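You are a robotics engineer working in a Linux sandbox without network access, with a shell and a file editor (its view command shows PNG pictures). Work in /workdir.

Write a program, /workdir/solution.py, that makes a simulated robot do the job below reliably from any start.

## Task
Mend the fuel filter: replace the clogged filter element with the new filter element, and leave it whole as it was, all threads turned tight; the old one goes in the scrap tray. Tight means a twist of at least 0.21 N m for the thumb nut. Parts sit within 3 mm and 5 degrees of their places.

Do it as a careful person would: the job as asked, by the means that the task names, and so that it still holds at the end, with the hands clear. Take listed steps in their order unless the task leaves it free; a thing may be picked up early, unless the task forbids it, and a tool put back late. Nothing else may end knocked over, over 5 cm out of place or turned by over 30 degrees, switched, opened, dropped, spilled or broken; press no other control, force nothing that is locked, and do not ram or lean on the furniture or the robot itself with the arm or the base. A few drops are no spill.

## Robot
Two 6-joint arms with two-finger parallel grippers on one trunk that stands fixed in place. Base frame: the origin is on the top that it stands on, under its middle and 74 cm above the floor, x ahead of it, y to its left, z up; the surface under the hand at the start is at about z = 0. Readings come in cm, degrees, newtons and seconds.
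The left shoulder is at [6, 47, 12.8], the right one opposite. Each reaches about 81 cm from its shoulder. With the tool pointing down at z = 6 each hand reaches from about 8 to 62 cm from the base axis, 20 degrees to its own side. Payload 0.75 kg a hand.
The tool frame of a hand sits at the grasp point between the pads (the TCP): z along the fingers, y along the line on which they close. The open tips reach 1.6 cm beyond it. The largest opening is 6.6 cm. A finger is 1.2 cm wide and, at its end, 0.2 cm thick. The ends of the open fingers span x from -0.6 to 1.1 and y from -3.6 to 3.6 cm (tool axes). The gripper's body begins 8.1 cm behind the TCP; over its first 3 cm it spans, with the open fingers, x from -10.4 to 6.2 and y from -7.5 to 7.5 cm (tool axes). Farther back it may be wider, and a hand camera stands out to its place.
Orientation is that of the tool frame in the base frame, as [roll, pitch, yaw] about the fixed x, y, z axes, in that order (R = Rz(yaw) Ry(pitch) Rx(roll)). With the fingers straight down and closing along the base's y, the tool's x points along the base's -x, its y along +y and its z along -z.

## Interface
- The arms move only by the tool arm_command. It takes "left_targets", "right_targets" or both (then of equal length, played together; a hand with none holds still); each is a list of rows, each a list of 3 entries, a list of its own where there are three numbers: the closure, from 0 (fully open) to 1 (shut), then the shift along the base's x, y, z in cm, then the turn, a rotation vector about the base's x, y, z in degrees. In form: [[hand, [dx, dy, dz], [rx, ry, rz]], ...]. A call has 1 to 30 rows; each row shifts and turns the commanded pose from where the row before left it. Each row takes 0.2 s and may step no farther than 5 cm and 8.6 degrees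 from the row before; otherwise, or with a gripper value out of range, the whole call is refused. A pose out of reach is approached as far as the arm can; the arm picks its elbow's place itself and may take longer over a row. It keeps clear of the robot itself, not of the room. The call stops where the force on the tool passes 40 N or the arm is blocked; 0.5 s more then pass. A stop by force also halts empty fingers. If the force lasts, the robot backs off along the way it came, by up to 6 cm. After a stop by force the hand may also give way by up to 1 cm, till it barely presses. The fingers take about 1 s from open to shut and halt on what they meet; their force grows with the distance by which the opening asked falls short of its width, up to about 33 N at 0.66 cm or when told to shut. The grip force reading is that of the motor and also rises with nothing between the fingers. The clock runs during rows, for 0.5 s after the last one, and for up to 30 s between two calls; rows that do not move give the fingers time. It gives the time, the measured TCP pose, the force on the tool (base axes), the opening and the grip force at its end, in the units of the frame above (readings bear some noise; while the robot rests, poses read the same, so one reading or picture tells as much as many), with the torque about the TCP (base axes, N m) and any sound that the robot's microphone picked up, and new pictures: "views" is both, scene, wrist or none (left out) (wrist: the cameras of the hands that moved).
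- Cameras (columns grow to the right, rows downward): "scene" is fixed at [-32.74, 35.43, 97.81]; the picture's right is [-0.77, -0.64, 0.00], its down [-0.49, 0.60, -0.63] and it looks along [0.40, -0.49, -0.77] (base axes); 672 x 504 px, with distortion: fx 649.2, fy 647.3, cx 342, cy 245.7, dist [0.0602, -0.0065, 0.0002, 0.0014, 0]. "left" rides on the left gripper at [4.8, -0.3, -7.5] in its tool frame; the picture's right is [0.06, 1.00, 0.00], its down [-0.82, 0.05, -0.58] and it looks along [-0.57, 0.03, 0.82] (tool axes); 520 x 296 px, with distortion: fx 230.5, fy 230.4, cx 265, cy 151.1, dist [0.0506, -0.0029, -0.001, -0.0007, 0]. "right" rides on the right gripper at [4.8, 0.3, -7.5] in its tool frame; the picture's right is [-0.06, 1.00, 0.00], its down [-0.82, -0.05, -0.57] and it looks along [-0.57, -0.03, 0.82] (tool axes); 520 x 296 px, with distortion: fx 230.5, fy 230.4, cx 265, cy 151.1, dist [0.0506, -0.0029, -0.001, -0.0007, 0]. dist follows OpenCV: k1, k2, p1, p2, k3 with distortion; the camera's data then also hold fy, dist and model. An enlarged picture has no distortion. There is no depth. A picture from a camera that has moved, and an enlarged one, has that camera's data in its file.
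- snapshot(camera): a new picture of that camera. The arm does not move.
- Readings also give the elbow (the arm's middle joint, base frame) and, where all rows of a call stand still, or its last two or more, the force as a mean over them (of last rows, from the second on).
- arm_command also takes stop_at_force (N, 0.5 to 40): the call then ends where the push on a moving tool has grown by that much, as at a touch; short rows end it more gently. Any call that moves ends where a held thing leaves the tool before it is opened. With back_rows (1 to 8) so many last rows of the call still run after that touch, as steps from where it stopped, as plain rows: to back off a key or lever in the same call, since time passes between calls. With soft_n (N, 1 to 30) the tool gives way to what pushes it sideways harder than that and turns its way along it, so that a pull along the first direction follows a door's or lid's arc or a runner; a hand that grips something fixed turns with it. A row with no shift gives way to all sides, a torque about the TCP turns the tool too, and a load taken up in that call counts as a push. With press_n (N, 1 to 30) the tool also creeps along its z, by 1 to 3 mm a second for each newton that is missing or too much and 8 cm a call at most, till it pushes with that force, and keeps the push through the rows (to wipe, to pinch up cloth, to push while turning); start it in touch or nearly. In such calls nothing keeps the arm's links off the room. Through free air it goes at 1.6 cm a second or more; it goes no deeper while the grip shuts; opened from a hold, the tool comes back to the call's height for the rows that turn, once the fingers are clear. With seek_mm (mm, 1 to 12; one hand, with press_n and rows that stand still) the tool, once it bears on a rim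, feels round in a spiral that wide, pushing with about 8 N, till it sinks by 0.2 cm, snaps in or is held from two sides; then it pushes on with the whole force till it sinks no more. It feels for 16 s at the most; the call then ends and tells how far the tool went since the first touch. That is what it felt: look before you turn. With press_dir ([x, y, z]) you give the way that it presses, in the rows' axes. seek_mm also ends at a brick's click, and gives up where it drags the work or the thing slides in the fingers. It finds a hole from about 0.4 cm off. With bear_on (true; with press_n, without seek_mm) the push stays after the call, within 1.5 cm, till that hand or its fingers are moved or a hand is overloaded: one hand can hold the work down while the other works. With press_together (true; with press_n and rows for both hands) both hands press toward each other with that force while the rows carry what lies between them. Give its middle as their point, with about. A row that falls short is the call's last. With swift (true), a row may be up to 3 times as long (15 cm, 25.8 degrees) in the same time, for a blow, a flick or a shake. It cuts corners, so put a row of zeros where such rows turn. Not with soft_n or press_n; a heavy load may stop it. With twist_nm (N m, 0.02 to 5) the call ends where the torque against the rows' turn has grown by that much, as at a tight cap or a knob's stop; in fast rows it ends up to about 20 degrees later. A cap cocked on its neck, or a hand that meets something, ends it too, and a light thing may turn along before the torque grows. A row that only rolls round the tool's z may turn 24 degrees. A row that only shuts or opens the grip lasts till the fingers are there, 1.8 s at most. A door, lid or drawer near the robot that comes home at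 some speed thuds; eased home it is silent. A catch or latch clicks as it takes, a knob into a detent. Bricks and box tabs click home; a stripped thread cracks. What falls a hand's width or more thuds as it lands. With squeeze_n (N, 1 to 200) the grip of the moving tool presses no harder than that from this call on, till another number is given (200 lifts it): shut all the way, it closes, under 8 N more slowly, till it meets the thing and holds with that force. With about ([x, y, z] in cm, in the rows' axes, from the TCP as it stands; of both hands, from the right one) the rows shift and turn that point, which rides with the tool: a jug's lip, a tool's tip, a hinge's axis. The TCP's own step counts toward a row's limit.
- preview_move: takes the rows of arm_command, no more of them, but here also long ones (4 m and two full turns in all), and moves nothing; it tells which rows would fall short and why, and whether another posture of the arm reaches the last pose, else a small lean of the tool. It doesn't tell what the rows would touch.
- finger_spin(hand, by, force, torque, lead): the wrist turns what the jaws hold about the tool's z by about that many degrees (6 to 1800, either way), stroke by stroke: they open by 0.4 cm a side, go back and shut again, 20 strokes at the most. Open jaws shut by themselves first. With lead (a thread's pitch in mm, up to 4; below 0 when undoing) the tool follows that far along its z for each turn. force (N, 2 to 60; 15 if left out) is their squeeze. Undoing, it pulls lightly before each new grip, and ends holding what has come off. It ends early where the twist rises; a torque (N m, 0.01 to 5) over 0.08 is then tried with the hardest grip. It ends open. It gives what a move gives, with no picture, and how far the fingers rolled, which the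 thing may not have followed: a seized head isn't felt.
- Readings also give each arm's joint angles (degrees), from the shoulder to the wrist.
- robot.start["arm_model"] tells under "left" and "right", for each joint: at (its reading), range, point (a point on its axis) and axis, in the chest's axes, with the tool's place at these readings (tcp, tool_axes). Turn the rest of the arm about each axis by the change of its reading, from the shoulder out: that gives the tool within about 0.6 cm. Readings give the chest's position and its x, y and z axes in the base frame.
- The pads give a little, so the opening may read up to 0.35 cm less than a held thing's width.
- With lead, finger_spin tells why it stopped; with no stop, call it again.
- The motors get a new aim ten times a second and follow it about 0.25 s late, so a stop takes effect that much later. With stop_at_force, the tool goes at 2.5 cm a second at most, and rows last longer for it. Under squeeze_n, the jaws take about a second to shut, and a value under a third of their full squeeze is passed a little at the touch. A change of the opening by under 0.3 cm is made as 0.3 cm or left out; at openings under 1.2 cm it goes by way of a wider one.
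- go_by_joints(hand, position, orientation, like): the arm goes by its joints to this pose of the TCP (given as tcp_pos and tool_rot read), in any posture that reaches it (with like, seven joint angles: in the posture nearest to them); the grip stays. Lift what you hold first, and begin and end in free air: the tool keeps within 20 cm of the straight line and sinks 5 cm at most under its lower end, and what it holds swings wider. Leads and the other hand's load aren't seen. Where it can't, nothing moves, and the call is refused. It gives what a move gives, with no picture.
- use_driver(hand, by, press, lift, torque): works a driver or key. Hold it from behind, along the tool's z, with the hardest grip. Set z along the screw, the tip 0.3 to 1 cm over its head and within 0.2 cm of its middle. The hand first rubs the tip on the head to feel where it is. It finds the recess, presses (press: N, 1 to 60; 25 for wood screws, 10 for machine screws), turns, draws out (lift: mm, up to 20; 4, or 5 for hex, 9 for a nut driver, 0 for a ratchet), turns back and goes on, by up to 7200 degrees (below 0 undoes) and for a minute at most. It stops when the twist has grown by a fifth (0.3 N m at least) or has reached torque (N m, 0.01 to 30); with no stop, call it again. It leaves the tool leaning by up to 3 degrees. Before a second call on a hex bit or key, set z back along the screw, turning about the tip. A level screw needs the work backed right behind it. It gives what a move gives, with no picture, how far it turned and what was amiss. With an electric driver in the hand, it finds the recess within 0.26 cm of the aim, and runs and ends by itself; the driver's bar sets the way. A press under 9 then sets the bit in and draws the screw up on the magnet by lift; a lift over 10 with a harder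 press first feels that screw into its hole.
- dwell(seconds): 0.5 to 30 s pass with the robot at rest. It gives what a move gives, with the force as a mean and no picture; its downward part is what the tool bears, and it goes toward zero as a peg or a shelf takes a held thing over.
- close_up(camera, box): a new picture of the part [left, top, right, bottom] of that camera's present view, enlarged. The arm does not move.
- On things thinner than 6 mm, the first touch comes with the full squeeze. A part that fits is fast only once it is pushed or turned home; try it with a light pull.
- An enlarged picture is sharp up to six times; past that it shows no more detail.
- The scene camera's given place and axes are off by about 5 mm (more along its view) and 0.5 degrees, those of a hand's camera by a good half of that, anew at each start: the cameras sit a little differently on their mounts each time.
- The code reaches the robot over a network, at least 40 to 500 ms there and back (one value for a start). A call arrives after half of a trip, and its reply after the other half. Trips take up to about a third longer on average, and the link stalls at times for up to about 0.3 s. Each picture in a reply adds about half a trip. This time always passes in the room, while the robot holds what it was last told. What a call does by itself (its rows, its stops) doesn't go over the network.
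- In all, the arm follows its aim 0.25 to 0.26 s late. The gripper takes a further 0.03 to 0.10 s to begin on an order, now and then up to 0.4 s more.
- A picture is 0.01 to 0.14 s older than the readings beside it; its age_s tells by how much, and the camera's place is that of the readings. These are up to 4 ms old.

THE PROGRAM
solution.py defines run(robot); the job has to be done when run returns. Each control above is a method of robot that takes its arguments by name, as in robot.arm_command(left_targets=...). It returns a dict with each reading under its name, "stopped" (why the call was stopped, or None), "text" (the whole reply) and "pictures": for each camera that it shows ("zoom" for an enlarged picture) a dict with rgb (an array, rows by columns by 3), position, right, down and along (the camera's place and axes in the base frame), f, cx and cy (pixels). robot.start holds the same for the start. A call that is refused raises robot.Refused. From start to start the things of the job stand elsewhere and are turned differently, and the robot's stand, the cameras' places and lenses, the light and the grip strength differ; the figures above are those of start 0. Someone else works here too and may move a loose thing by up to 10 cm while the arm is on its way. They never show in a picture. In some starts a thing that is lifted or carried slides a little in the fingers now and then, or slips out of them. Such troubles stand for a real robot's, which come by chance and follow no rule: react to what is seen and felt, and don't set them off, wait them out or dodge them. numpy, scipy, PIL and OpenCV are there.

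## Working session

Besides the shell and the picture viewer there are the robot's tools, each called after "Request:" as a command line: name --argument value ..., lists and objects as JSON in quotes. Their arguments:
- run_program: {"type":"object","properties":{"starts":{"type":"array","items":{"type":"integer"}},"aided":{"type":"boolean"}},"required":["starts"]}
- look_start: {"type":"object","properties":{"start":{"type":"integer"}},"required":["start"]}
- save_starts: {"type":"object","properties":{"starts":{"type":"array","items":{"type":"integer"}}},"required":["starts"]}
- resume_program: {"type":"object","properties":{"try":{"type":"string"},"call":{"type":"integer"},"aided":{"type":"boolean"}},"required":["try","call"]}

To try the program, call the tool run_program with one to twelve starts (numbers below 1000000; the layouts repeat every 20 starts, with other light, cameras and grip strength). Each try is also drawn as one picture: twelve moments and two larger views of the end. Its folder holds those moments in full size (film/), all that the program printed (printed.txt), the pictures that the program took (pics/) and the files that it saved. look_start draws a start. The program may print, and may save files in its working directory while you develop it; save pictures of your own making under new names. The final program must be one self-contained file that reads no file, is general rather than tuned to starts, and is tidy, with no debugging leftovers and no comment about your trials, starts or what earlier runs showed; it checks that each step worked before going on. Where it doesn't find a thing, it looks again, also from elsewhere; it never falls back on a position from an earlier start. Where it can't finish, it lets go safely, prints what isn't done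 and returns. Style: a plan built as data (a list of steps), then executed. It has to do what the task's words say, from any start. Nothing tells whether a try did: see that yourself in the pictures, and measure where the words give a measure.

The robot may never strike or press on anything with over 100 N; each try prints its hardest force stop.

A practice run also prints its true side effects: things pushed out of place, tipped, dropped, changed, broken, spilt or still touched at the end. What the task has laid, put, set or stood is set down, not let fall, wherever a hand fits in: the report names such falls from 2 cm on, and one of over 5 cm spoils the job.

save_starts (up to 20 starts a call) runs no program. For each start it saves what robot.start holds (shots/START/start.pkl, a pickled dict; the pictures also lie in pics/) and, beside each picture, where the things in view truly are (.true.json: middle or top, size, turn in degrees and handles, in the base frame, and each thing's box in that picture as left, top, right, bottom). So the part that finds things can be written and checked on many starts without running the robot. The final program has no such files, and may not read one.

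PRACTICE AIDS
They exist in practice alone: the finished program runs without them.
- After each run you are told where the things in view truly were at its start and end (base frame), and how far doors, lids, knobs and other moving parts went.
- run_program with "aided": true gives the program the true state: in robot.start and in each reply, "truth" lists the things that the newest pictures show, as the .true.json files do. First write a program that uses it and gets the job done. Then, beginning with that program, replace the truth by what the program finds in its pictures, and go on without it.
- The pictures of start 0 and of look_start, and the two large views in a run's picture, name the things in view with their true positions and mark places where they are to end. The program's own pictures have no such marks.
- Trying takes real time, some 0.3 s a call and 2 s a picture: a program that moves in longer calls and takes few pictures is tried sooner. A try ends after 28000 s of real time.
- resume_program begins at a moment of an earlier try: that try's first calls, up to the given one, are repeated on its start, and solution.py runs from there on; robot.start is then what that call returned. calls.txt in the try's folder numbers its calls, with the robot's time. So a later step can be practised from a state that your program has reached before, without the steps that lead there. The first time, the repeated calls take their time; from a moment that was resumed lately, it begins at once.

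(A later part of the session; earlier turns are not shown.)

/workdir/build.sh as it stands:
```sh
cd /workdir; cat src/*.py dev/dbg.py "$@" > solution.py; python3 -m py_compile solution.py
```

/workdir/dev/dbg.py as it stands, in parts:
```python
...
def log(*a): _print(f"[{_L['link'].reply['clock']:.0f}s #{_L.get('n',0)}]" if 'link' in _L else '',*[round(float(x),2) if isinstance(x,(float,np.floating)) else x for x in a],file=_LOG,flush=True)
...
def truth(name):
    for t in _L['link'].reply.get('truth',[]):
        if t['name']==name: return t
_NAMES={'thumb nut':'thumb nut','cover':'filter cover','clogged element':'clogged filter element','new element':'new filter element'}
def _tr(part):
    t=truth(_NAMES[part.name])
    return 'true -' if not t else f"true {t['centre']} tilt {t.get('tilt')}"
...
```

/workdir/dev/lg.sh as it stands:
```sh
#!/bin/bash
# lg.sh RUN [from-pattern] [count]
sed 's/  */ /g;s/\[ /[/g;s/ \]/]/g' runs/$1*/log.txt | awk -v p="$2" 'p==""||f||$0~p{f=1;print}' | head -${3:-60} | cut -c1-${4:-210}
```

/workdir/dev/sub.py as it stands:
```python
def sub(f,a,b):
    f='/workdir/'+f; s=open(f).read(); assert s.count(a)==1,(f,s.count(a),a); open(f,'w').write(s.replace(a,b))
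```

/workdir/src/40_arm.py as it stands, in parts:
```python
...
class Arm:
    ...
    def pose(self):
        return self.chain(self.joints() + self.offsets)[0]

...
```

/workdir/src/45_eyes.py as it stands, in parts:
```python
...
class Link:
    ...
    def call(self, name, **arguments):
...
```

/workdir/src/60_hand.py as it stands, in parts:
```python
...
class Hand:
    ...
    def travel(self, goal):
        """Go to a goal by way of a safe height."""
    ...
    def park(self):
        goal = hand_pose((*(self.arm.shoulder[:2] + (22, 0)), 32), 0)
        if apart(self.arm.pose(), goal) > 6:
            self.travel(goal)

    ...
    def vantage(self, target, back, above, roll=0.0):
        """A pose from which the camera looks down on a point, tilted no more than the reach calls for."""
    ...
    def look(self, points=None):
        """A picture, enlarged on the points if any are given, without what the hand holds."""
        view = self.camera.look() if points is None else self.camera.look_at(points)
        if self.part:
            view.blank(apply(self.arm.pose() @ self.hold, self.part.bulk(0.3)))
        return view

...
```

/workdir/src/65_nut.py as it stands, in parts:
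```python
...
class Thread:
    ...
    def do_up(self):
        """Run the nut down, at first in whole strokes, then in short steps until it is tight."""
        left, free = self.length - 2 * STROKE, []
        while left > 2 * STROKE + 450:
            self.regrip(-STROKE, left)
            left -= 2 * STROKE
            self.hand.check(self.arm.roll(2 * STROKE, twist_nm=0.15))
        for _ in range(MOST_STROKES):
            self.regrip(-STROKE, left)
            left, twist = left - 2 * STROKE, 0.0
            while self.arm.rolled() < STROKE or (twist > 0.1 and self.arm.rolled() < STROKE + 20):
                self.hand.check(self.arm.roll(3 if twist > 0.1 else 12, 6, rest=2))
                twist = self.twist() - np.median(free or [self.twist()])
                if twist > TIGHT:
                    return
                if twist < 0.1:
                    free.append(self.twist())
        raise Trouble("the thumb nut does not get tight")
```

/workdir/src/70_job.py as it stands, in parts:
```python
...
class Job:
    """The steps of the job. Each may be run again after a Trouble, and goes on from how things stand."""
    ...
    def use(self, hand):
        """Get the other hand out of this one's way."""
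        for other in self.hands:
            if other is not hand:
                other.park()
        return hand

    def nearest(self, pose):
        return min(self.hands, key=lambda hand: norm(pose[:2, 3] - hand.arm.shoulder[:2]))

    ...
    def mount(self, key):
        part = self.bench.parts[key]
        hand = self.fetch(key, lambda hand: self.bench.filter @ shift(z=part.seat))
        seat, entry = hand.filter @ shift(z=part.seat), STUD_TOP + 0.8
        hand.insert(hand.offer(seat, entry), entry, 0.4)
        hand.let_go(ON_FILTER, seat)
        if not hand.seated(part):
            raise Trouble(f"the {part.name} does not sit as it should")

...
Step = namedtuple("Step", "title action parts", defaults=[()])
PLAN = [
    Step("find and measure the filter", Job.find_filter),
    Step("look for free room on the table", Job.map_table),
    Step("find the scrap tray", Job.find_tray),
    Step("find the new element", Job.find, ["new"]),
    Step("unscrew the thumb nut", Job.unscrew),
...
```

View /workdir/runs/028_start0/film.png

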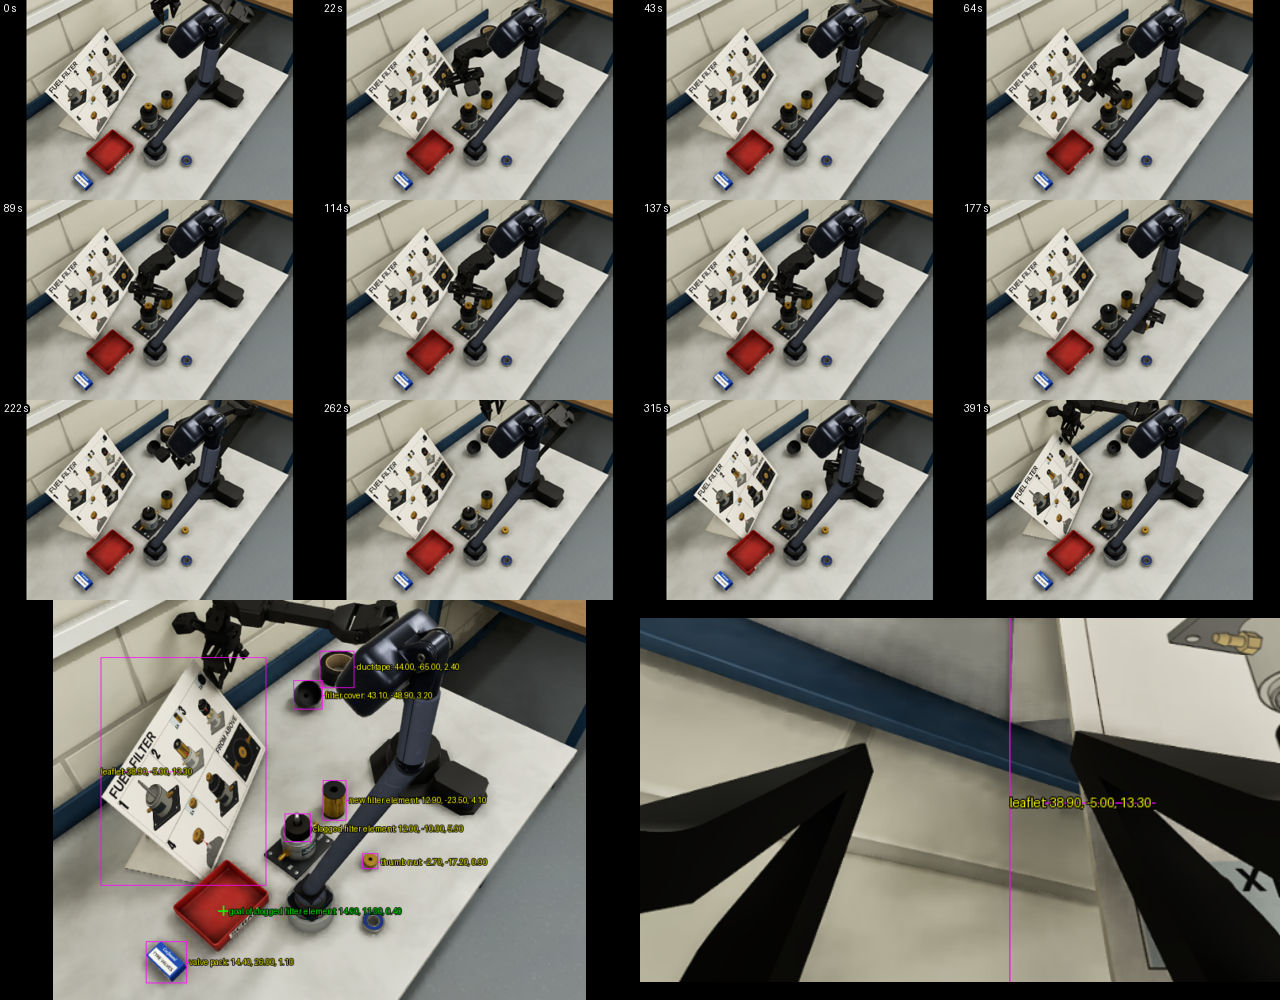

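```bash
cd /workdir && dev/lg.sh 028_start2 "" 400 200 | grep -v "travel\|settle\|roll -\?[0-9] \|roll 12 \|cal fing" | cut -d' ' -f1,3- | head -125
```

```text
[0s ===== find and measure the filter
[9s matches [(0.71, [27.0, 4.3]), (0.32, [38.1, 13.0]), (0.31, [20.1, -21.8])]
[20s cal filter 0.77 254 state [-0.1 0.06 -0.29 0.12 1.05 0.72 0.01 0.11 -0.15 0.15 0.01 0. -0.55 0.1 0.8] misfit 0.45
[23s cal filter 0.81 253 state [-0.11 0.51 -0.1 0.14 0.93 1.37 -0.07 0.17 -0.38 0.09 0. 0.01 -0.61 0.24 1.33] misfit 1.76
[28s cal filter 0.79 240 state [-0.19 0.04 -0.04 0.32 1.66 -0.28 0.22 0.19 0.06 0.12 0.28 -0.2 -0.65 0.58 0.07] misfit 3.67
[35s cal filter 0.83 271 state [-0.13 -0.06 0.09 0.19 1.71 -0.28 0.21 0.14 0.03 0.05 0.26 -0.23 -0.68 0.72 0.01] misfit 3.58
[39s cal filter 0.84 221 state [-0.13 -0.09 0.13 0.19 1.67 -0.34 0.21 0.13 0.03 0.01 0.27 -0.22 -0.68 0.71 -0.03] misfit 3.99
[39s calibrated left [26.36 4.93 0.] 89.84 true {'name': 'filter cover', 'centre': [27.0, 5.0, 9.7], 'size': [7.4, 7.4, 5.8], 'yaw': -90.0, 'tilt': 0, 'foot_top_z': [6.8, 12.6]}
[39s ===== look for free room on the table
[59s ===== find the scrap tray
[63s matches [(0.83, [29.4, 25.9]), (0.5, [30.6, 30.4]), (0.42, [24.6, 25.6])]
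[63s ===== find the new element
[63s matches [(0.84, [30.6, -14.3]), (0.28, [37.8, 16.0]), (0.27, [0.0, -2.6])]
[72s measure new element 3.0 True sup 0.95 d [0. 0.44 0.14 2.07 -1.78 0.] [30.6 -13.86 4.1] true [30.6, -14.7, 4.1] tilt 0
[72s ===== unscrew the thumb nut
[94s lower -> None n 8 lat max 0.08 end [-0.07 -0.04 -0.05] Fz [1, 1, 0, 0, 0, 1, 1, 1] Fxy [0. -0.6] slack [0.31 0.71 0.5 0.18 0.07 0.27]
[106s roll -30 j6 -115 [26.31 4.95 14.97] lean [0.1 -0.1] F [3.3 -3.7 1.3] Mz -0.09 w 3.1
[109s roll -260 j6 145 [26.33 4.97 15.03] lean [0.28 -0.02] F [2.5 -4. 0.1] Mz -0.02 w 3.1
[122s roll -290 j6 145 [26.35 5. 15.09] lean [0.42 -0.12] F [2.3 -3. 0.2] Mz -0.07 w 3.04
[135s roll -290 j6 145 [26.32 4.95 15.12] lean [-0.4 0.22] F [-2.8 3.6 -0.6] Mz -0.05 w 3.1
[145s roll -290 j6 144 [26.3 4.76 15.16] lean [-0.4 -0.07] F [-0.8 0.1 0.8] Mz -0.03 w 3.04
[156s roll -290 j6 146 [26.36 5.09 15.45] lean [0.15 0.11] F [0.8 -1.8 0.6] Mz -0.07 w 3.07
[159s comes off False 15.58
[171s roll -290 j6 145 [26.29 4.81 15.45] lean [-0.4 0.01] F [-0.9 0.7 1.2] Mz -0.07 w 3.07
[174s comes off False 15.46
[185s roll -290 j6 146 [26.32 4.93 15.58] lean [0.17 0.11] F [4.1 -3.5 0.8] Mz -0.08 w 3.1
[188s comes off False 15.7
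[199s roll -290 j6 146 [26.35 4.91 15.95] lean [0.03 -0.27] F [0. -0.7 0.9] Mz -0.04 w 3.01
[200s comes off True 17.32
[202s closed thumb nut 3.01 33.2
[204s ===== set the thumb nut aside
[219s hold thumb nut sup 0.86 d [0.04 -0.11 -0.2 1.35 0.43 0.01] [13.54 15.61 3.34] tilt 1.81 true [14.2, 15.9, 3.3] tilt 1
[228s lower -> 0.08 n 5 lat max 0.07 end [-0.01 0.06 0.08] Fz [0, 0, 0, 0, 5] Fxy [0.8 1.] slack [0.35 0.6 0.53 0.21 0.2 0.14]
[233s let go [13.48 16.07 0.]
[233s ===== set the cover aside
[256s lower -> None n 8 lat max 0.07 end [0.01 0.04 -0.16] Fz [2, 1, 0, 2, 1, 0, 1, 2] Fxy [0.4 0.1] slack [0.35 0.77 0.49 0.21 0.25 0.14]
[260s closed cover 3.14 32.8
[272s TRUTH moved thumb nut [14.2 15.9 3.3] -> [14.1 16.4 0.9] tilt 0
[272s hold cover sup 0.65 d [-0.03 0.16 0.05 0.09 -0.48 0.02] [13.26 -2.12 5.9] tilt 0.46 true [14.0, -1.9, 5.8] tilt 0
[284s lower -> 0.12 n 5 lat max 0.21 end [-0.2 0.05 0.12] Fz [-2, 0, 0, 0, 5] Fxy [-1.2 0.] slack [0.34 0.87 0.44 0.2 0.23 0.11]
[289s let go [13.29 -1.96 0.]
[289s ===== put the clogged element in the scrap tray
[308s lower -> None n 9 lat max 0.15 end [0.07 -0.03 -0.02] Fz [2, 2, 1, 0, 1, 1, 2, 1, 1] Fxy [-1.1 1.3] slack [0.34 0.81 0.58 0.2 0.29 0.11]
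[311s closed clogged element 5.28 32.9
[326s TRUTH moved filter cover [14. -1.9 5.8] -> [14. -1.6 2.9] tilt 0
[326s hold clogged element sup 0.78 d [0.01 -0.02 0.08 -0.63 -0.89 -0.] [28.77 26.75 9.95] tilt 0.48 true [29.4, 26.8, 9.8] tilt 0
[343s lower -> 0.11 n 12 lat max 0.11 end [0.09 -0.05 0.11] Fz [0, 0, 0, 0, 0, 0, 1, 0, 1, -1, 2, 12] Fxy [-3. 2.7] slack [0.28 0.6 0.6 0.12 0.08 0.11]
[348s let go [28.78 26.47 0.4]
[348s ===== put the new element in
[360s TRUTH moved clogged filter element [29.4 26.8 9.8] -> [29.4 26.6 4.5] tilt 0
[360s cal filter 0.86 223 state [-0.01 -0.09 -0.09 0.01 0.93 -0.01 -0. 0.06 -0.13 0.14 -0.01 -0.01 0.35 0.94 -0.01] misfit 0.65
[364s cal filter 0.82 191 state [0. 0.02 -0.27 -0.07 1.68 -1.13 -0.01 0.06 -0.16 0.25 -0.01 -0.01 -0.02 0.42 1.12] misfit 0.92
[369s cal filter 0.89 242 state [0.16 -0.22 0.19 -0.43 1.89 -1.33 -0.05 0.36 0.06 0.35 0.04 0.12 0.02 0.26 1.34] misfit 1.99
[375s cal filter 0.89 205 state [0.07 -0.13 0.03 -0.24 2.03 -1.32 -0.06 0.33 0.03 0.3 0.08 0.13 -0.05 0.26 1.26] misfit 3.21
[380s cal filter 0.87 151 state [0.07 -0.11 0.03 -0.24 2.07 -1.32 -0.06 0.33 0.03 0.3 0.08 0.13 -0.06 0.23 1.25] misfit 3.07
[380s calibrated right [26.32 5.21 0.] -269.65 true {'name': 'filter cover', 'centre': [14.0, -1.6, 2.9], 'size': [7.4, 7.4, 5.8], 'yaw': -107.0, 'tilt': 0, 'foot_top_z': [0.0, 5.8]}
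[389s measure new element 2.5 True sup 0.93 d [-0.67 -0.81 0.12 0.39 -1.24 0.] [29.93 -14.68 4.1] true [30.6, -14.7, 4.1] tilt 0
[391s measure new element 0.8 True sup 0.98 d [-0.02 -0.02 0.21 -0.19 -0.25 -0.] [29.91 -14.7 4.1] true [30.6, -14.7, 4.1] tilt 0
[401s lower -> None n 9 lat max 0.15 end [-0.01 0.04 -0.02] Fz [1, 1, 1, 1, 2, 1, 2, 2, 0] Fxy [0.5 1.1] slack [0.32 0.63 0.52 0.37 0.09 0.43]
[401s measure new element 0.6 True sup 0.92 d [-0.03 -0.01 0.18 0.06 -0.36 -0.] [29.88 -14.71 4.1] true [30.6, -14.7, 4.1] tilt 0
[403s closed new element 5.18 32.9
[414s hold new element sup 0.89 d [-0.01 -0.04 0.27 0.4 -0.4 0.] [26.31 5.14 20.17] tilt 1.19 true [27.1, 5.1, 19.9] tilt 1
[451s lower -> 0.27 n 32 lat max 0.15 end [-0.05 -0.02 0.27] Fz [1, 0, 0, 0, 1, 0, 0, 0, 1, 0, 1, -1, 1, 1, 0, 0, 1, 0, 1, 0, 1, 0, 1, 0, 0, 1, 0, 1, 0, 1, 1, 8] Fxy [-1.2 -4.2] slack [0.27 0.97
[456s let go [26.32 5.21 1.8]
[459s TRUTH moved new filter element [27.1 5.1 19.9] -> [27. 5. 5.9] tilt 0
[459s seated new element True [(0.89, [0.04, 0.07, 0.01, -0.2, 0.03, -0.05]), (0.73, [-0.02, -0.1, 0.01, 1.49, -0.69, -0.0])] true [27.0, 5.0, 5.9] tilt 0
[459s ===== put the cover on
[476s measure cover 2.5 True sup 0.77 d [-0.05 0.23 -0.01 -1.1 -0.36 -0.] [13.24 -1.72 2.9] true [14.0, -1.6, 2.9] tilt 0
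[482s measure cover 0.8 True sup 0.69 d [-0. -0.05 0.04 -1.24 -0.13 -0.] [13.24 -1.78 2.9] true [14.0, -1.6, 2.9] tilt 0
[490s lower -> None n 8 lat max 0.08 end [0.02 -0.01 0.04] Fz [1, 1, 1, 1, 1, 0, 1, 1] Fxy [-0.2 1.4] slack [0.29 0.78 0.42 0.05 0.08 0.11]
[490s measure cover 0.6 True sup 0.61 d [-0.02 -0.01 0.01 -1.14 -0.1 -0.] [13.22 -1.79 2.9] true [14.0, -1.6, 2.9] tilt 0
[493s closed cover 3.14 33.4
[503s hold cover sup 0.75 d [-0.03 0.06 0.1 -3.72 -2.03 -0.04] [26.5 5.1 18.68] tilt 3.76 true [27.1, 5.2, 18.6] tilt 1
[533s lower -> 0.03 n 21 lat max 0.16 end [0.01 0.01 0.03] Fz [-2, 0, -1, 0, -1, 0, 0, -1, 0, 1, 0, -1, -1, -1, 0, 0, -1, 0, 0, 3, 10] Fxy [-0.2 -0.8] slack [0.29 0.88 0.28 0.08 0.11 0.14]
[537s let go [26.36 4.93 6.8]
[540s TRUTH moved filter cover [27.1 5.2 18.6] -> [27. 5.1 9.7] tilt 0
[540s seated cover True [(0.79, [0.03, -0.0, -0.07, -0.02, 0.06, -0.05]), (0.75, [-0.01, 0.03, -0.09, -0.41, -0.5, 0.0])] true [27.0, 5.1, 9.7] tilt 0
[540s ===== start the thumb nut on its thread
[549s measure thumb nut 2.5 True sup 0.82 d [-0.02 0.01 -0.26 0.35 0.01 0.] [13.47 16.08 0.9] true [14.1, 16.4, 0.9] tilt 0
[553s measure thumb nut 0.8 True sup 0.79 d [-0.02 -0.04 -0.16 0.69 0.23 -0.] [13.45 16.04 0.9] true [14.1, 16.4, 0.9] tilt 0
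[562s lower -> None n 8 lat max 0.1 end [-0.03 0.01 -0.02] Fz [1, 0, 1, 1, 1, 1, 1, 1] Fxy [0.6 0.3] slack [0.33 0.64 0.27 0.05 0.06 0.13]
[562s measure thumb nut 0.6 True sup 0.73 d [0.01 -0.12 -0.13 -0.56 0.34 -0.] [13.45 15.92 0.9] true [14.1, 16.4, 0.9] tilt 0
[568s closed thumb nut 3.01 32.9
[586s hold thumb nut sup 0.89 d [-0. 0.01 0.12 -1.23 -0.04 0.] [25.92 5.62 16.5] tilt 0.33 true [26.6, 5.6, 16.4] tilt 2
[591s lower -> 0.02 n 3 lat max 0.15 end [-0.04 0. 0.02] Fz [1, 0, 7] Fxy [-0.2 1.7] slack [0.34 0.67 0.45 0.1 0.07 0.13]
[597s roll 290 j6 -144 [26.32 4.89 15.39] lean [0.19 1.7] F [0.6 1.1 6.6] Mz 0.06 w 3.04
[600s comes off False 15.39
[600s ===== turn the thumb nut tight
[612s roll 290 j6 -146 [26.4 4.91 15.5] lean [-0. -0.23] F [0.4 -4. -0.8] Mz 0.07 w 3.1
[622s roll 290 j6 -145 [26.4 4.89 15.26] lean [0.03 0.44] F [0.3 -1. 5.] Mz 0.02 w 3.07
[634s roll 290 j6 -145 [26.28 4.98 15.24] lean [-0.02 0.42] F [-0.2 -3.1 -0.1] Mz 0.07 w 3.04
[645s roll 290 j6 -145 [26.43 4.88 15.2] lean [0.44 0.52] F [0.9 -0.5 7.9] Mz 0.06 w 3.1
[656s roll 290 j6 -145 [26.38 4.9 15.06] lean [0.17 0.02] F [1.7 -5.8 -0.3] Mz 0.07 w 3.04
[742s TRUTH moved thumb nut [26.6 5.6 16.4] -> [27. 5. 13.5] tilt 0
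[742s seated thumb nut True [(0.78, [0.05, -0.01, -0.09, -0.11, 0.13, -0.08]), (0.85, [-0.0, -0.07, 0.03, 0.65, 0.73, -0.0])] true [27.0, 5.0, 13.5] tilt 0
[742s ===== take the hands away
[748s PRINT Done: the filter is whole and tight with the new element, and the old one is in the scrap tray.
```

```bash
cd /workdir && for r in 028_start2 028_start9; do grep "roll [0-9]* j6" runs/$r/log.txt | awk '$4<20{printf "%s:%s ", $4, $(NF-2)} END{print ""}'; done; dev/lg.sh 028_start9 "" 400 200 | grep "hold\|lower\|seated\|calibrated\|PRINT\|comes" | cut -d' ' -f1,3- | sed 's/slack.*//;s/Fz.*Fxy//' | cut -c1-170;  dev/lg.sh 028_start2 "thumb nut tight" 12 170; grep -n "arm_command" runs/028_start0/calls.txt | sed -n '108,114p'; dev/lg.sh 028_start0 "" 200 170 | grep "hold\|lower\|calibrated\|PRINT\|comes\|let go" | head -12
```

```text
12:0.05 12:0.07 12:0.05 12:0.09 12:0.04 12:0.08 12:0.09 12:0.06 12:0.05 12:0.07 12:0.05 12:0.08 12:0.04 12:0.03 12:0.08 12:0.04 12:0.05 12:0.06 12:0.05 12:0.04 12:0.07 12:0.06 12:0.03 12:0.05 12:0.04 12:0.07 12:0.02 12:0.02 12:0.02 12:0.06 12:0.05 12:0.03 12:0.06 12:0.08 12:0.06 12:0.46 
12:0.09 12:0.1 12:0.08 12:0.06 12:0.08 12:0.07 12:0.08 12:0.05 12:0.02 12:0.06 12:0.08 12:0.07 12:0.06 12:0.08 12:0.03 12:0.06 12:0.09 12:0.08 12:0.08 12:0.05 12:0.04 12:0.04 12:0.03 12:0.09 12:0.05 12:0.1 12:0.09 12:0.06 12:0.07 12:0.04 12:0.08 12:0.05 12:0.06 12:0.08 12:0.08 12:0.45 
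[29s calibrated right [27.36 -14.59 0.] -269.74 true {'name': 'filter cover', 'centre': [27.0, -15.0, 9.7], 'size': [7.4, 7.4, 5.8], 'yaw': -90.0, 'tilt': 0, 'foot_top_z'
[74s lower -> None n 7 lat max 0.17 end [-0.09 0.1 0.03]  [-0.3 0.9] 
[137s comes off False 15.46
[149s comes off False 15.35
[164s comes off False 16.05
[176s comes off True 15.92
[189s hold thumb nut sup 0.86 d [0.03 0.12 0.34 -1.34 0.64 0.01] [15.13 -3.16 4.58] tilt 0.62 true [15.0, -3.6, 4.6] tilt 1
[199s lower -> -0.05 n 6 lat max 0.15 end [0.14 0.02 -0.05]  [-0.2 -3.2] 
[219s lower -> None n 8 lat max 0.13 end [0.03 -0.04 0.06]  [0.6 -0.3] 
[234s hold cover sup 0.79 d [0.02 -0.01 0.17 3.17 -4.05 -0.02] [34.71 -28.57 6.1] tilt 5.32 true [34.0, -29.0, 6.0] tilt 1
[243s lower -> 0.03 n 6 lat max 0.28 end [0.06 0.02 0.03]  [-0.1 -2.4] 
[266s lower -> None n 9 lat max 0.11 end [0.05 0.06 -0.]  [0.2 0.5] 
[282s hold clogged element sup 0.72 d [-0.03 -0.08 0.01 -0.1 -0.18 -0.] [30.36 5.7 10.55] tilt 0.21 true [30.2, 5.4, 10.5] tilt 0
[295s lower -> -0.02 n 13 lat max 0.19 end [0.16 0.02 -0.02]  [-0.4 -2.5] 
[318s lower -> None n 9 lat max 0.19 end [0. 0.02 -0.04]  [1. 0.4] 
[329s hold new element sup 0.80 d [-0.04 -0.04 0.31 -0. -0.11 0.] [27.42 -15.17 20.79] tilt 0.26 true [27.1, -15.5, 20.7] tilt 0
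[363s lower -> 0.08 n 33 lat max 0.16 end [0.01 -0.03 0.08]  [-0.2 -2.4] 
[370s seated new element True [(0.94, [0.08, 0.1, -0.01, -0.29, 0.28, -0.1]), (0.68, [-0.04, -0.13, -0.02, 1.54, -0.75, -0.0])] true [27.0, -15.0, 5.9] tilt 0
[386s lower -> None n 8 lat max 0.12 end [0.03 -0.01 0.02]  [0.1 0.8] 
[397s hold cover sup 0.78 d [0.05 0.07 0.09 0.28 -0.26 -0.] [27.27 -14.73 18.91] tilt 0.19 true [26.9, -15.1, 18.9] tilt 0
[417s lower -> -0.04 n 21 lat max 0.15 end [0.02 0.02 -0.04]  [0.2 -1.7] 
[423s seated cover True [(0.9, [0.01, 0.03, -0.04, 0.07, 0.06, 0.02]), (0.73, [-0.04, -0.02, -0.06, 0.16, -0.63, -0.0])] true [27.0, -15.0, 9.7] tilt 0
[441s lower -> None n 7 lat max 0.43 end [-0.02 -0.19 -0.19]  [-0.6 -0.4] 
[460s hold thumb nut sup 0.72 d [-0.27 -0.09 0.11 0.28 -0.11 0.01] [27.61 -14.9 17.01] tilt 1.74 true [27.5, -15.2, 17.1] tilt 1
[471s lower -> -0.19 n 4 lat max 0.13 end [-0.12 -0.05 -0.19]  [-3.6 -2.1] 
[480s comes off False 15.16
[608s seated thumb nut True [(0.84, [0.01, 0.01, -0.05, 0.14, -0.05, -0.0]), (0.81, [0.02, 0.05, 0.05, -0.54, 0.67, 0.0])] true [27.0, -15.0, 13.5] tilt 0
[612s PRINT Done: the filter is whole and tight with the new element, and the old one is in the scrap tray.
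[600s #347] ===== turn the thumb nut tight
[606s #350] settle [0.03 -0.04 -0. -0.04 -0.17 -0.1] F [0.9 -4.1 0.9]
[612s #352] roll 290 j6 -146 [26.4 4.91 15.5] lean [-0. -0.23] F [0.4 -4. -0.8] Mz 0.07 w 3.1
[617s #355] settle [-0. -0.02 -0.02 -0.32 0.03 0.08] F [-0.1 -0.1 1.5]
[622s #357] roll 290 j6 -145 [26.4 4.89 15.26] lean [0.03 0.44] F [0.3 -1. 5.] Mz 0.02 w 3.07
[628s #360] settle [0.04 0.07 -0.06 0.02 0.09 0.08] F [0.5 -3.7 0.1]
[634s #362] roll 290 j6 -145 [26.28 4.98 15.24] lean [-0.02 0.42] F [-0.2 -3.1 -0.1] Mz 0.07 w 3.04
[640s #365] settle [-0.02 -0.04 0.1 0.1 -0.2 -0.] F [0.4 0.1 0.5]
[645s #367] roll 290 j6 -145 [26.43 4.88 15.2] lean [0.44 0.52] F [0.9 -0.5 7.9] Mz 0.06 w 3.1
[650s #370] settle [-0. -0.05 -0.02 -0.12 -0.1 0.23] F [1.9 -3. -0.6]
[656s #372] roll 290 j6 -145 [26.38 4.9 15.06] lean [0.17 0.02] F [1.7 -5.8 -0.3] Mz 0.07 w 3.04
[662s #375] settle [0.03 0. 0.19 -0.14 -0.21 -0.17] F [-0.1 -0.8 0.9]
123:123 207.5 s arm_command
124:124 208.3 s arm_command
125:125 209.1 s arm_command
126:126 209.9 s arm_command
127:127 211.3 s arm_command
128:128 215.7 s arm_command
129:129 217.6 s arm_command
[26s #14] calibrated right [11.52 -9.87 0.] 89.56 true {'name': 'filter cover', 'centre': [12.0, -10.0, 9.7], 'size': [7.4, 7.4, 5.8], 'yaw': -90.0, 'tilt': 0, 'foot_top_
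[71s #37] lower -> None n 7 lat max 0.12 end [-0.06 0.03 -0.06] Fz [0, 1, 1, 1, 0, 1, 0] Fxy [0. 2.5] slack [0.34 0.59 0.66 0.16 0.19 0.3]
[130s #74] comes off False 15.23
[143s #81] comes off False 15.54
[155s #88] comes off False 15.56
[168s #95] comes off True 16.42
[181s #100] hold thumb nut sup 0.55 d [-0.12 0.25 -0.01 -0.58 -0.38 0.] [-3.02 -16.72 3.78] tilt 1.14 true [-2.5, -16.9, 3.9] tilt 1
[190s #111] lower -> -0.16 n 6 lat max 0.13 end [-0.08 0.01 -0.16] Fz [0, 1, 1, 0, 0, 6] Fxy [1.4 -1.5] slack [0.27 0.75 0.39 0.17 0.12 0.31]
[194s #114] let go [-3.09 -17. 0.]
[210s #126] lower -> None n 8 lat max 0.1 end [-0. 0.04 -0.07] Fz [0, 1, 1, 1, -1, 0, 1, 0] Fxy [0.7 0.5] slack [0.27 0.68 0.4 0.17 0.21 0.31]
[218s #129] PRINT set the cover aside: the cover slipped out of the fingers
[238s #141] PRINT set the cover aside: the cover is not where it was
```

```bash
cd /workdir && python3 - <<'E'
exec(open('/workdir/dev/sub.py').read())
sub('src/65_nut.py','3 if twist > 0.1 else 12, 6','2 if twist > 0.1 else 8, 4.1')
sub('src/70_job.py','entry, 0.4)','entry, 0.55)')
E
cat > dev/stopat.py <<'E'
_find=Job.find
def _f(self,key):
    p=self.bench.parts[key]
    if p.pose is None: return _find(self,key)
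    log('LOST',p.name,p.pose[:3,3]); L=self.scene.link; L.call('dwell',seconds=4)
    h=self.use(self.nearest(p.pose)); h.travel(h.vantage((*p.pose[:2,3],0),10,25)); h.look(); log(_tr(p))
    for h in self.hands: h.park()
    self.scene.look(); log(_tr(p),truth(_NAMES[p.name]))
    raise SystemExit
Job.find=_f
PLAN[3]=Step("find the new element", _f, ["new"])
_run=run
def run(robot):
    try: _run(robot)
    except SystemExit: pass
E
./build.sh dev/stopat.py
```

```text
(no output)
```

Request:
run_program --starts '[40,41,43,44,45,46,47,48,50,51,53,59]' --aided true

```text
start 40: the program ran to its end; ended at 207 s after 102 calls; force stops 0; side effects: none; picture: runs/029_start40/film.png
truly, at the start (base frame, cm): new filter element middle [12.9, -23.5, 4.1], turned -125.0 degrees; filter cover middle [12.0, -10.0, 9.7], turned -90.0 degrees; thumb nut middle [12.0, -10.0, 13.5], turned -90.0 degrees; scrap top [15.0, 11.0, 0.4], turned -90.0 degrees; leaflet middle [40.3, -6.0, 13.3], turned -72.0 degrees; duct tape middle [44.0, -65.0, 2.4], turned -30.0 degrees; valve pack middle [14.4, 26.0, 1.1], turned 180.0 degrees
truly, at the end (base frame, cm): new filter element middle [12.9, -23.5, 4.1], turned -125.0 degrees; filter cover middle [12.0, -10.0, 9.7], turned -90.0 degrees; thumb nut middle [12.0, -10.0, 14.3], turned 55.0 degrees; scrap top [15.0, 11.0, 0.4], turned -90.0 degrees; scrap tray middle [15.0, 11.0, 1.8], turned -90.0 degrees; leaflet middle [40.3, -6.0, 13.3], turned -72.0 degrees; ball bearing middle [-11.6, -6.0, 0.7], turned -97.0 degrees; valve pack middle [14.4, 26.0, 1.1], turned 180.0 degrees
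unscrew the thumb nut: the thumb nut slipped out of the fingers
unscrew the thumb nut: the thumb nut is not where it was
unscrew the thumb nut: the thumb nut is not where it was
Not done: unscrew the thumb nut; set the thumb nut aside; set the cover aside; put the clogged element in the scrap tray; put the new element in; put the cover on; start the thumb nut on its thread; turn the thumb nut tight; take the hands away

start 41: the program ran to its end; ended at 734 s after 494 calls; force stops 0; side effects: none; picture: runs/029_start41/film.png
truly, at the start (base frame, cm): new filter element middle [37.2, -13.5, 4.1], turned -56.0 degrees; filter cover middle [27.0, 5.0, 9.7], turned -90.0 degrees; thumb nut middle [27.0, 5.0, 13.5], turned -90.0 degrees; scrap top [30.0, 26.0, 0.4], turned -90.0 degrees; scrap tray middle [30.0, 26.0, 1.8], turned -90.0 degrees; valve pack middle [29.4, 41.0, 1.1], turned 180.0 degrees; leaflet middle [59.1, -1.4, 13.3], turned -94.0 degrees; ball bearing middle [3.4, 9.0, 0.7], turned -97.0 degrees
truly, at the end (base frame, cm): new filter element middle [27.0, 5.1, 5.9], turned -35.0 degrees; filter cover middle [27.0, 4.9, 9.7], turned -88.0 degrees; thumb nut middle [27.0, 5.0, 13.5], turned 54.0 degrees; clogged filter element middle [28.8, 26.1, 4.5], turned -69.0 degrees; scrap top [30.0, 26.0, 0.4], turned -90.0 degrees; valve pack middle [29.4, 41.0, 1.1], turned 180.0 degrees; scrap tray middle [30.0, 26.0, 1.8], turned -90.0 degrees; duct tape middle [59.0, -50.0, 2.4], turned -30.0 degrees
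Done: the filter is whole and tight with the new element, and the old one is in the scrap tray.

start 43: the program ran to its end; ended at 431 s after 314 calls; force stops 0; side effects: none; picture: runs/029_start43/film.png
truly, at the start (base frame, cm): new filter element middle [12.7, -10.9, 4.1], turned 139.0 degrees; filter cover middle [27.0, -15.0, 9.7], turned -90.0 degrees; thumb nut middle [27.0, -15.0, 13.5], turned -90.0 degrees; scrap top [30.0, 6.0, 0.4], turned -90.0 degrees; leaflet middle [45.0, -26.3, 13.3], turned -92.0 degrees; valve pack middle [29.4, 21.0, 1.1], turned 180.0 degrees; ball bearing middle [3.4, -11.0, 0.7], turned -97.0 degrees; scrap tray middle [30.0, 6.0, 1.8], turned -90.0 degrees
truly, at the end (base frame, cm): filter cover middle [27.0, -15.0, 9.7], turned -90.0 degrees; clogged filter element middle [29.9, 5.4, 4.5], turned -81.0 degrees; scrap top [30.0, 6.0, 0.4], turned -90.0 degrees; leaflet middle [45.0, -26.3, 13.3], turned -92.0 degrees; valve pack middle [29.4, 21.0, 1.1], turned 180.0 degrees
start the thumb nut on its thread: the thumb nut is not where it was

start 44: the program ran to its end; ended at 257 s after 118 calls; force stops 0; side effects: none; picture: runs/029_start44/film.png
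truly, at the start (base frame, cm): new filter element middle [19.2, -10.4, 4.1], turned -13.0 degrees; filter cover middle [27.0, 5.0, 9.7], turned -90.0 degrees; thumb nut middle [27.0, 5.0, 13.5], turned -90.0 degrees; scrap top [30.0, 26.0, 0.4], turned -90.0 degrees; scrap tray middle [30.0, 26.0, 1.8], turned -90.0 degrees; valve pack middle [29.4, 41.0, 1.1], turned 180.0 degrees; duct tape middle [59.0, -50.0, 2.4], turned -30.0 degrees; leaflet middle [50.0, -3.0, 13.3], turned -92.0 degrees
truly, at the end (base frame, cm): new filter element middle [19.2, -10.4, 4.1], turned -13.0 degrees; filter cover middle [27.0, 5.0, 9.7], turned -90.0 degrees; thumb nut middle [14.1, 13.9, 0.9], turned -92.0 degrees; scrap top [30.0, 26.0, 0.4], turned -90.0 degrees; valve pack middle [29.4, 41.0, 1.1], turned 180.0 degrees; scrap tray middle [30.0, 26.0, 1.8], turned -90.0 degrees; duct tape middle [59.0, -50.0, 2.4], turned -30.0 degrees
set the thumb nut aside: the thumb nut slipped out of the fingers

start 45: the program ran to its end; ended at 661 s after 461 calls; force stops 0; side effects: none; picture: runs/029_start45/film.png
truly, at the start (base frame, cm): new filter element middle [7.7, -24.8, 4.1], turned -128.0 degrees; filter cover middle [17.0, -15.0, 9.7], turned -90.0 degrees; thumb nut middle [17.0, -15.0, 13.5], turned -90.0 degrees; scrap top [20.0, 6.0, 0.4], turned -90.0 degrees; leaflet middle [42.8, -26.3, 13.3], turned -101.0 degrees; valve pack middle [19.4, 21.0, 1.1], turned 180.0 degrees
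truly, at the end (base frame, cm): filter cover middle [17.1, -15.0, 9.7], turned -93.0 degrees; thumb nut middle [16.1, -29.1, 0.9], turned -101.0 degrees; clogged filter element middle [20.0, 4.7, 4.5], turned -87.0 degrees; scrap top [20.0, 6.0, 0.4], turned -90.0 degrees; leaflet middle [42.8, -26.3, 13.3], turned -101.0 degrees; duct tape middle [49.0, -70.0, 2.4], turned -30.0 degrees; valve pack middle [19.4, 21.0, 1.1], turned 180.0 degrees
start the thumb nut on its thread: the thumb nut is not where it was

start 46: the program ran to its end; ended at 705 s after 443 calls; force stops 0; side effects: none; picture: runs/029_start46/film.png
truly, at the start (base frame, cm): new filter element middle [26.2, -13.5, 4.1], turned 47.0 degrees; filter cover middle [27.0, 5.0, 9.7], turned -90.0 degrees; thumb nut middle [27.0, 5.0, 13.5], turned -90.0 degrees; scrap top [30.0, 26.0, 0.4], turned -90.0 degrees; scrap tray middle [30.0, 26.0, 1.8], turned -90.0 degrees; valve pack middle [29.4, 41.0, 1.1], turned 180.0 degrees; leaflet middle [54.5, 0.1, 13.3], turned -82.0 degrees; duct tape middle [59.0, -50.0, 2.4], turned -30.0 degrees; ball bearing middle [3.4, 9.0, 0.7], turned -97.0 degrees
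truly, at the end (base frame, cm): new filter element middle [27.0, 5.0, 5.9], turned 55.0 degrees; filter cover middle [27.0, 5.0, 9.7], turned -88.0 degrees; thumb nut middle [27.0, 5.0, 13.5], turned 59.0 degrees; clogged filter element middle [29.1, 26.4, 4.5], turned -63.0 degrees; scrap top [30.0, 26.0, 0.4], turned -90.0 degrees; valve pack middle [29.4, 41.0, 1.1], turned 180.0 degrees; scrap tray middle [30.0, 26.0, 1.8], turned -90.0 degrees; duct tape middle [59.0, -50.0, 2.4], turned -30.0 degrees
Done: the filter is whole and tight with the new element, and the old one is in the scrap tray.

start 47: the program ran to its end; ended at 852 s after 500 calls; force stops 0; side effects: none; picture: runs/029_start47/film.png
truly, at the start (base frame, cm): new filter element middle [14.3, -24.4, 4.1], turned -136.0 degrees; filter cover middle [12.0, -10.0, 9.7], turned -90.0 degrees; thumb nut middle [12.0, -10.0, 13.5], turned -90.0 degrees; scrap top [15.0, 11.0, 0.4], turned -90.0 degrees; leaflet middle [41.5, -21.7, 13.3], turned -77.0 degrees; valve pack middle [14.4, 26.0, 1.1], turned 180.0 degrees; duct tape middle [44.0, -65.0, 2.4], turned -30.0 degrees
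truly, at the end (base frame, cm): filter cover middle [12.1, -10.0, 9.7], turned -87.0 degrees; thumb nut middle [12.0, -10.0, 13.5], turned 52.0 degrees; clogged filter element middle [15.0, 9.6, 4.5], turned -88.0 degrees; scrap top [15.0, 11.0, 0.4], turned -90.0 degrees; leaflet middle [41.5, -21.7, 13.3], turned -77.0 degrees; duct tape middle [44.0, -65.0, 2.4], turned -30.0 degrees; valve pack middle [14.4, 26.0, 1.1], turned 180.0 degrees
put the clogged element in the scrap tray: the fingers did not close on the clogged element as they should
Done: the filter is whole and tight with the new element, and the old one is in the scrap tray.

start 48: the program ran to its end; ended at 324 s after 165 calls; force stops 2, the hardest at 60 N; side effects: none; picture: runs/029_start48/film.png
truly, at the start (base frame, cm): new filter element middle [21.5, -24.3, 4.1], turned 32.0 degrees; filter cover middle [12.0, -10.0, 9.7], turned -90.0 degrees; thumb nut middle [12.0, -10.0, 13.5], turned -90.0 degrees; scrap top [15.0, 11.0, 0.4], turned -90.0 degrees; leaflet middle [40.4, -16.1, 13.3], turned -90.0 degrees; duct tape middle [44.0, -65.0, 2.4], turned -30.0 degrees; valve pack middle [14.4, 26.0, 1.1], turned 180.0 degrees
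truly, at the end (base frame, cm): new filter element middle [21.5, -24.3, 4.1], turned 32.0 degrees; filter cover middle [5.2, -24.5, 2.9], turned -75.0 degrees; thumb nut middle [-2.3, -17.2, 0.9], turned -62.0 degrees; clogged filter element middle [12.0, -10.0, 5.9], turned -92.0 degrees; scrap top [15.0, 11.0, 0.4], turned -90.0 degrees; scrap tray middle [15.0, 11.0, 1.8], turned -90.0 degrees; ball bearing middle [-11.6, -6.0, 0.7], turned -97.0 degrees; leaflet middle [40.4, -16.1, 13.3], turned -90.0 degrees; valve pack middle [14.4, 26.0, 1.1], turned 180.0 degrees
put the clogged element in the scrap tray: the clogged element slipped out of the fingers
put the clogged element in the scrap tray: the right arm was stopped
put the clogged element in the scrap tray: the right arm was stopped
Not done: put the clogged element in the scrap tray; put the new element in; put the cover on; start the thumb nut on its thread; turn the thumb nut tight; take the hands away

start 50: the program ran to its end; ended at 875 s after 505 calls; force stops 0; side effects: none; picture: runs/029_start50/film.png
truly, at the start (base frame, cm): new filter element middle [28.4, -13.1, 4.1], turned 98.0 degrees; filter cover middle [27.0, 5.0, 9.7], turned -90.0 degrees; thumb nut middle [27.0, 5.0, 13.5], turned -90.0 degrees; scrap top [30.0, 26.0, 0.4], turned -90.0 degrees; scrap tray middle [30.0, 26.0, 1.8], turned -90.0 degrees; valve pack middle [29.4, 41.0, 1.1], turned 180.0 degrees; leaflet middle [58.3, 1.5, 13.3], turned -95.0 degrees; ball bearing middle [3.4, 9.0, 0.7], turned -97.0 degrees; duct tape middle [59.0, -50.0, 2.4], turned -30.0 degrees
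truly, at the end (base frame, cm): new filter element middle [27.0, 5.0, 5.9], turned 112.0 degrees; filter cover middle [27.0, 4.9, 9.7], turned -89.0 degrees; thumb nut middle [27.0, 5.0, 13.5], turned 53.0 degrees; clogged filter element middle [28.9, 26.6, 4.5], turned -69.0 degrees; scrap top [30.0, 25.9, 0.4], turned -90.0 degrees; valve pack middle [29.4, 41.0, 1.1], turned 180.0 degrees; scrap tray middle [30.0, 25.9, 1.8], turned -90.0 degrees; duct tape middle [59.0, -50.0, 2.4], turned -30.0 degrees
Done: the filter is whole and tight with the new element, and the old one is in the scrap tray.

start 51: the program ran to its end; ended at 766 s after 468 calls; force stops 0; side effects: none; picture: runs/029_start51/film.png
truly, at the start (base frame, cm): new filter element middle [36.9, -11.9, 4.1], turned 90.0 degrees; filter cover middle [27.0, 5.0, 9.7], turned -90.0 degrees; thumb nut middle [27.0, 5.0, 13.5], turned -90.0 degrees; scrap top [30.0, 26.0, 0.4], turned -90.0 degrees; scrap tray middle [30.0, 26.0, 1.8], turned -90.0 degrees; leaflet middle [58.4, 8.2, 13.3], turned -86.0 degrees; valve pack middle [29.4, 41.0, 1.1], turned 180.0 degrees
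truly, at the end (base frame, cm): new filter element middle [27.0, 5.0, 5.9], turned 110.0 degrees; filter cover middle [26.9, 5.0, 9.7], turned -90.0 degrees; thumb nut middle [27.0, 5.0, 13.5], turned 58.0 degrees; scrap top [30.0, 26.0, 0.4], turned -90.0 degrees; scrap tray middle [30.0, 26.0, 1.8], turned -90.0 degrees; duct tape middle [59.0, -50.0, 2.4], turned -30.0 degrees
Done: the filter is whole and tight with the new element, and the old one is in the scrap tray.

start 53: the program ran to its end; ended at 342 s after 194 calls; force stops 0; side effects: none; picture: runs/029_start53/film.png
truly, at the start (base frame, cm): new filter element middle [21.4, -22.8, 4.1], turned 126.0 degrees; filter cover middle [12.0, -10.0, 9.7], turned -90.0 degrees; thumb nut middle [12.0, -10.0, 13.5], turned -90.0 degrees; scrap top [15.0, 11.0, 0.4], turned -90.0 degrees; leaflet middle [42.2, -13.7, 13.3], turned -102.0 degrees; valve pack middle [14.4, 26.0, 1.1], turned 180.0 degrees
truly, at the end (base frame, cm): new filter element middle [23.8, -17.2, 4.1], turned 125.0 degrees; filter cover middle [-4.1, -13.8, 2.9], turned -62.0 degrees; thumb nut middle [10.7, -26.3, 0.9], turned -81.0 degrees; clogged filter element middle [15.2, 10.2, 4.5], turned -89.0 degrees; scrap top [15.0, 11.1, 0.4], turned -90.0 degrees; duct tape middle [44.0, -65.0, 2.4], turned -30.0 degrees; valve pack middle [14.4, 26.0, 1.1], turned 180.0 degrees; leaflet middle [42.2, -13.7, 13.3], turned -102.0 degrees
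put the new element in: the new element is not where it was

start 59: the program ran to its end; ended at 768 s after 471 calls; force stops 0; side effects: none; picture: runs/029_start59/film.png
truly, at the start (base frame, cm): new filter element middle [11.2, 18.9, 4.1], turned -102.0 degrees; filter cover middle [13.0, 5.0, 9.7], turned 90.0 degrees; thumb nut middle [13.0, 5.0, 13.5], turned 90.0 degrees; scrap top [10.0, -16.0, 0.4], turned 90.0 degrees; valve pack middle [10.6, -31.0, 1.1], turned 0.0 degrees; ball bearing middle [36.6, 1.0, 0.7], turned 83.0 degrees
truly, at the end (base frame, cm): new filter element middle [13.0, 5.0, 5.9], turned -102.0 degrees; filter cover middle [13.0, 4.9, 9.7], turned 87.0 degrees; thumb nut middle [13.0, 5.0, 13.5], turned -118.0 degrees; clogged filter element middle [9.7, -17.8, 4.5], turned 102.0 degrees; scrap top [10.0, -16.0, 0.4], turned 90.0 degrees; valve pack middle [10.6, -31.0, 1.1], turned 0.0 degrees
put the clogged element in the scrap tray: the right hand cannot get at the clogged element
Done: the filter is whole and tight with the new element, and the old one is in the scrap tray.
```

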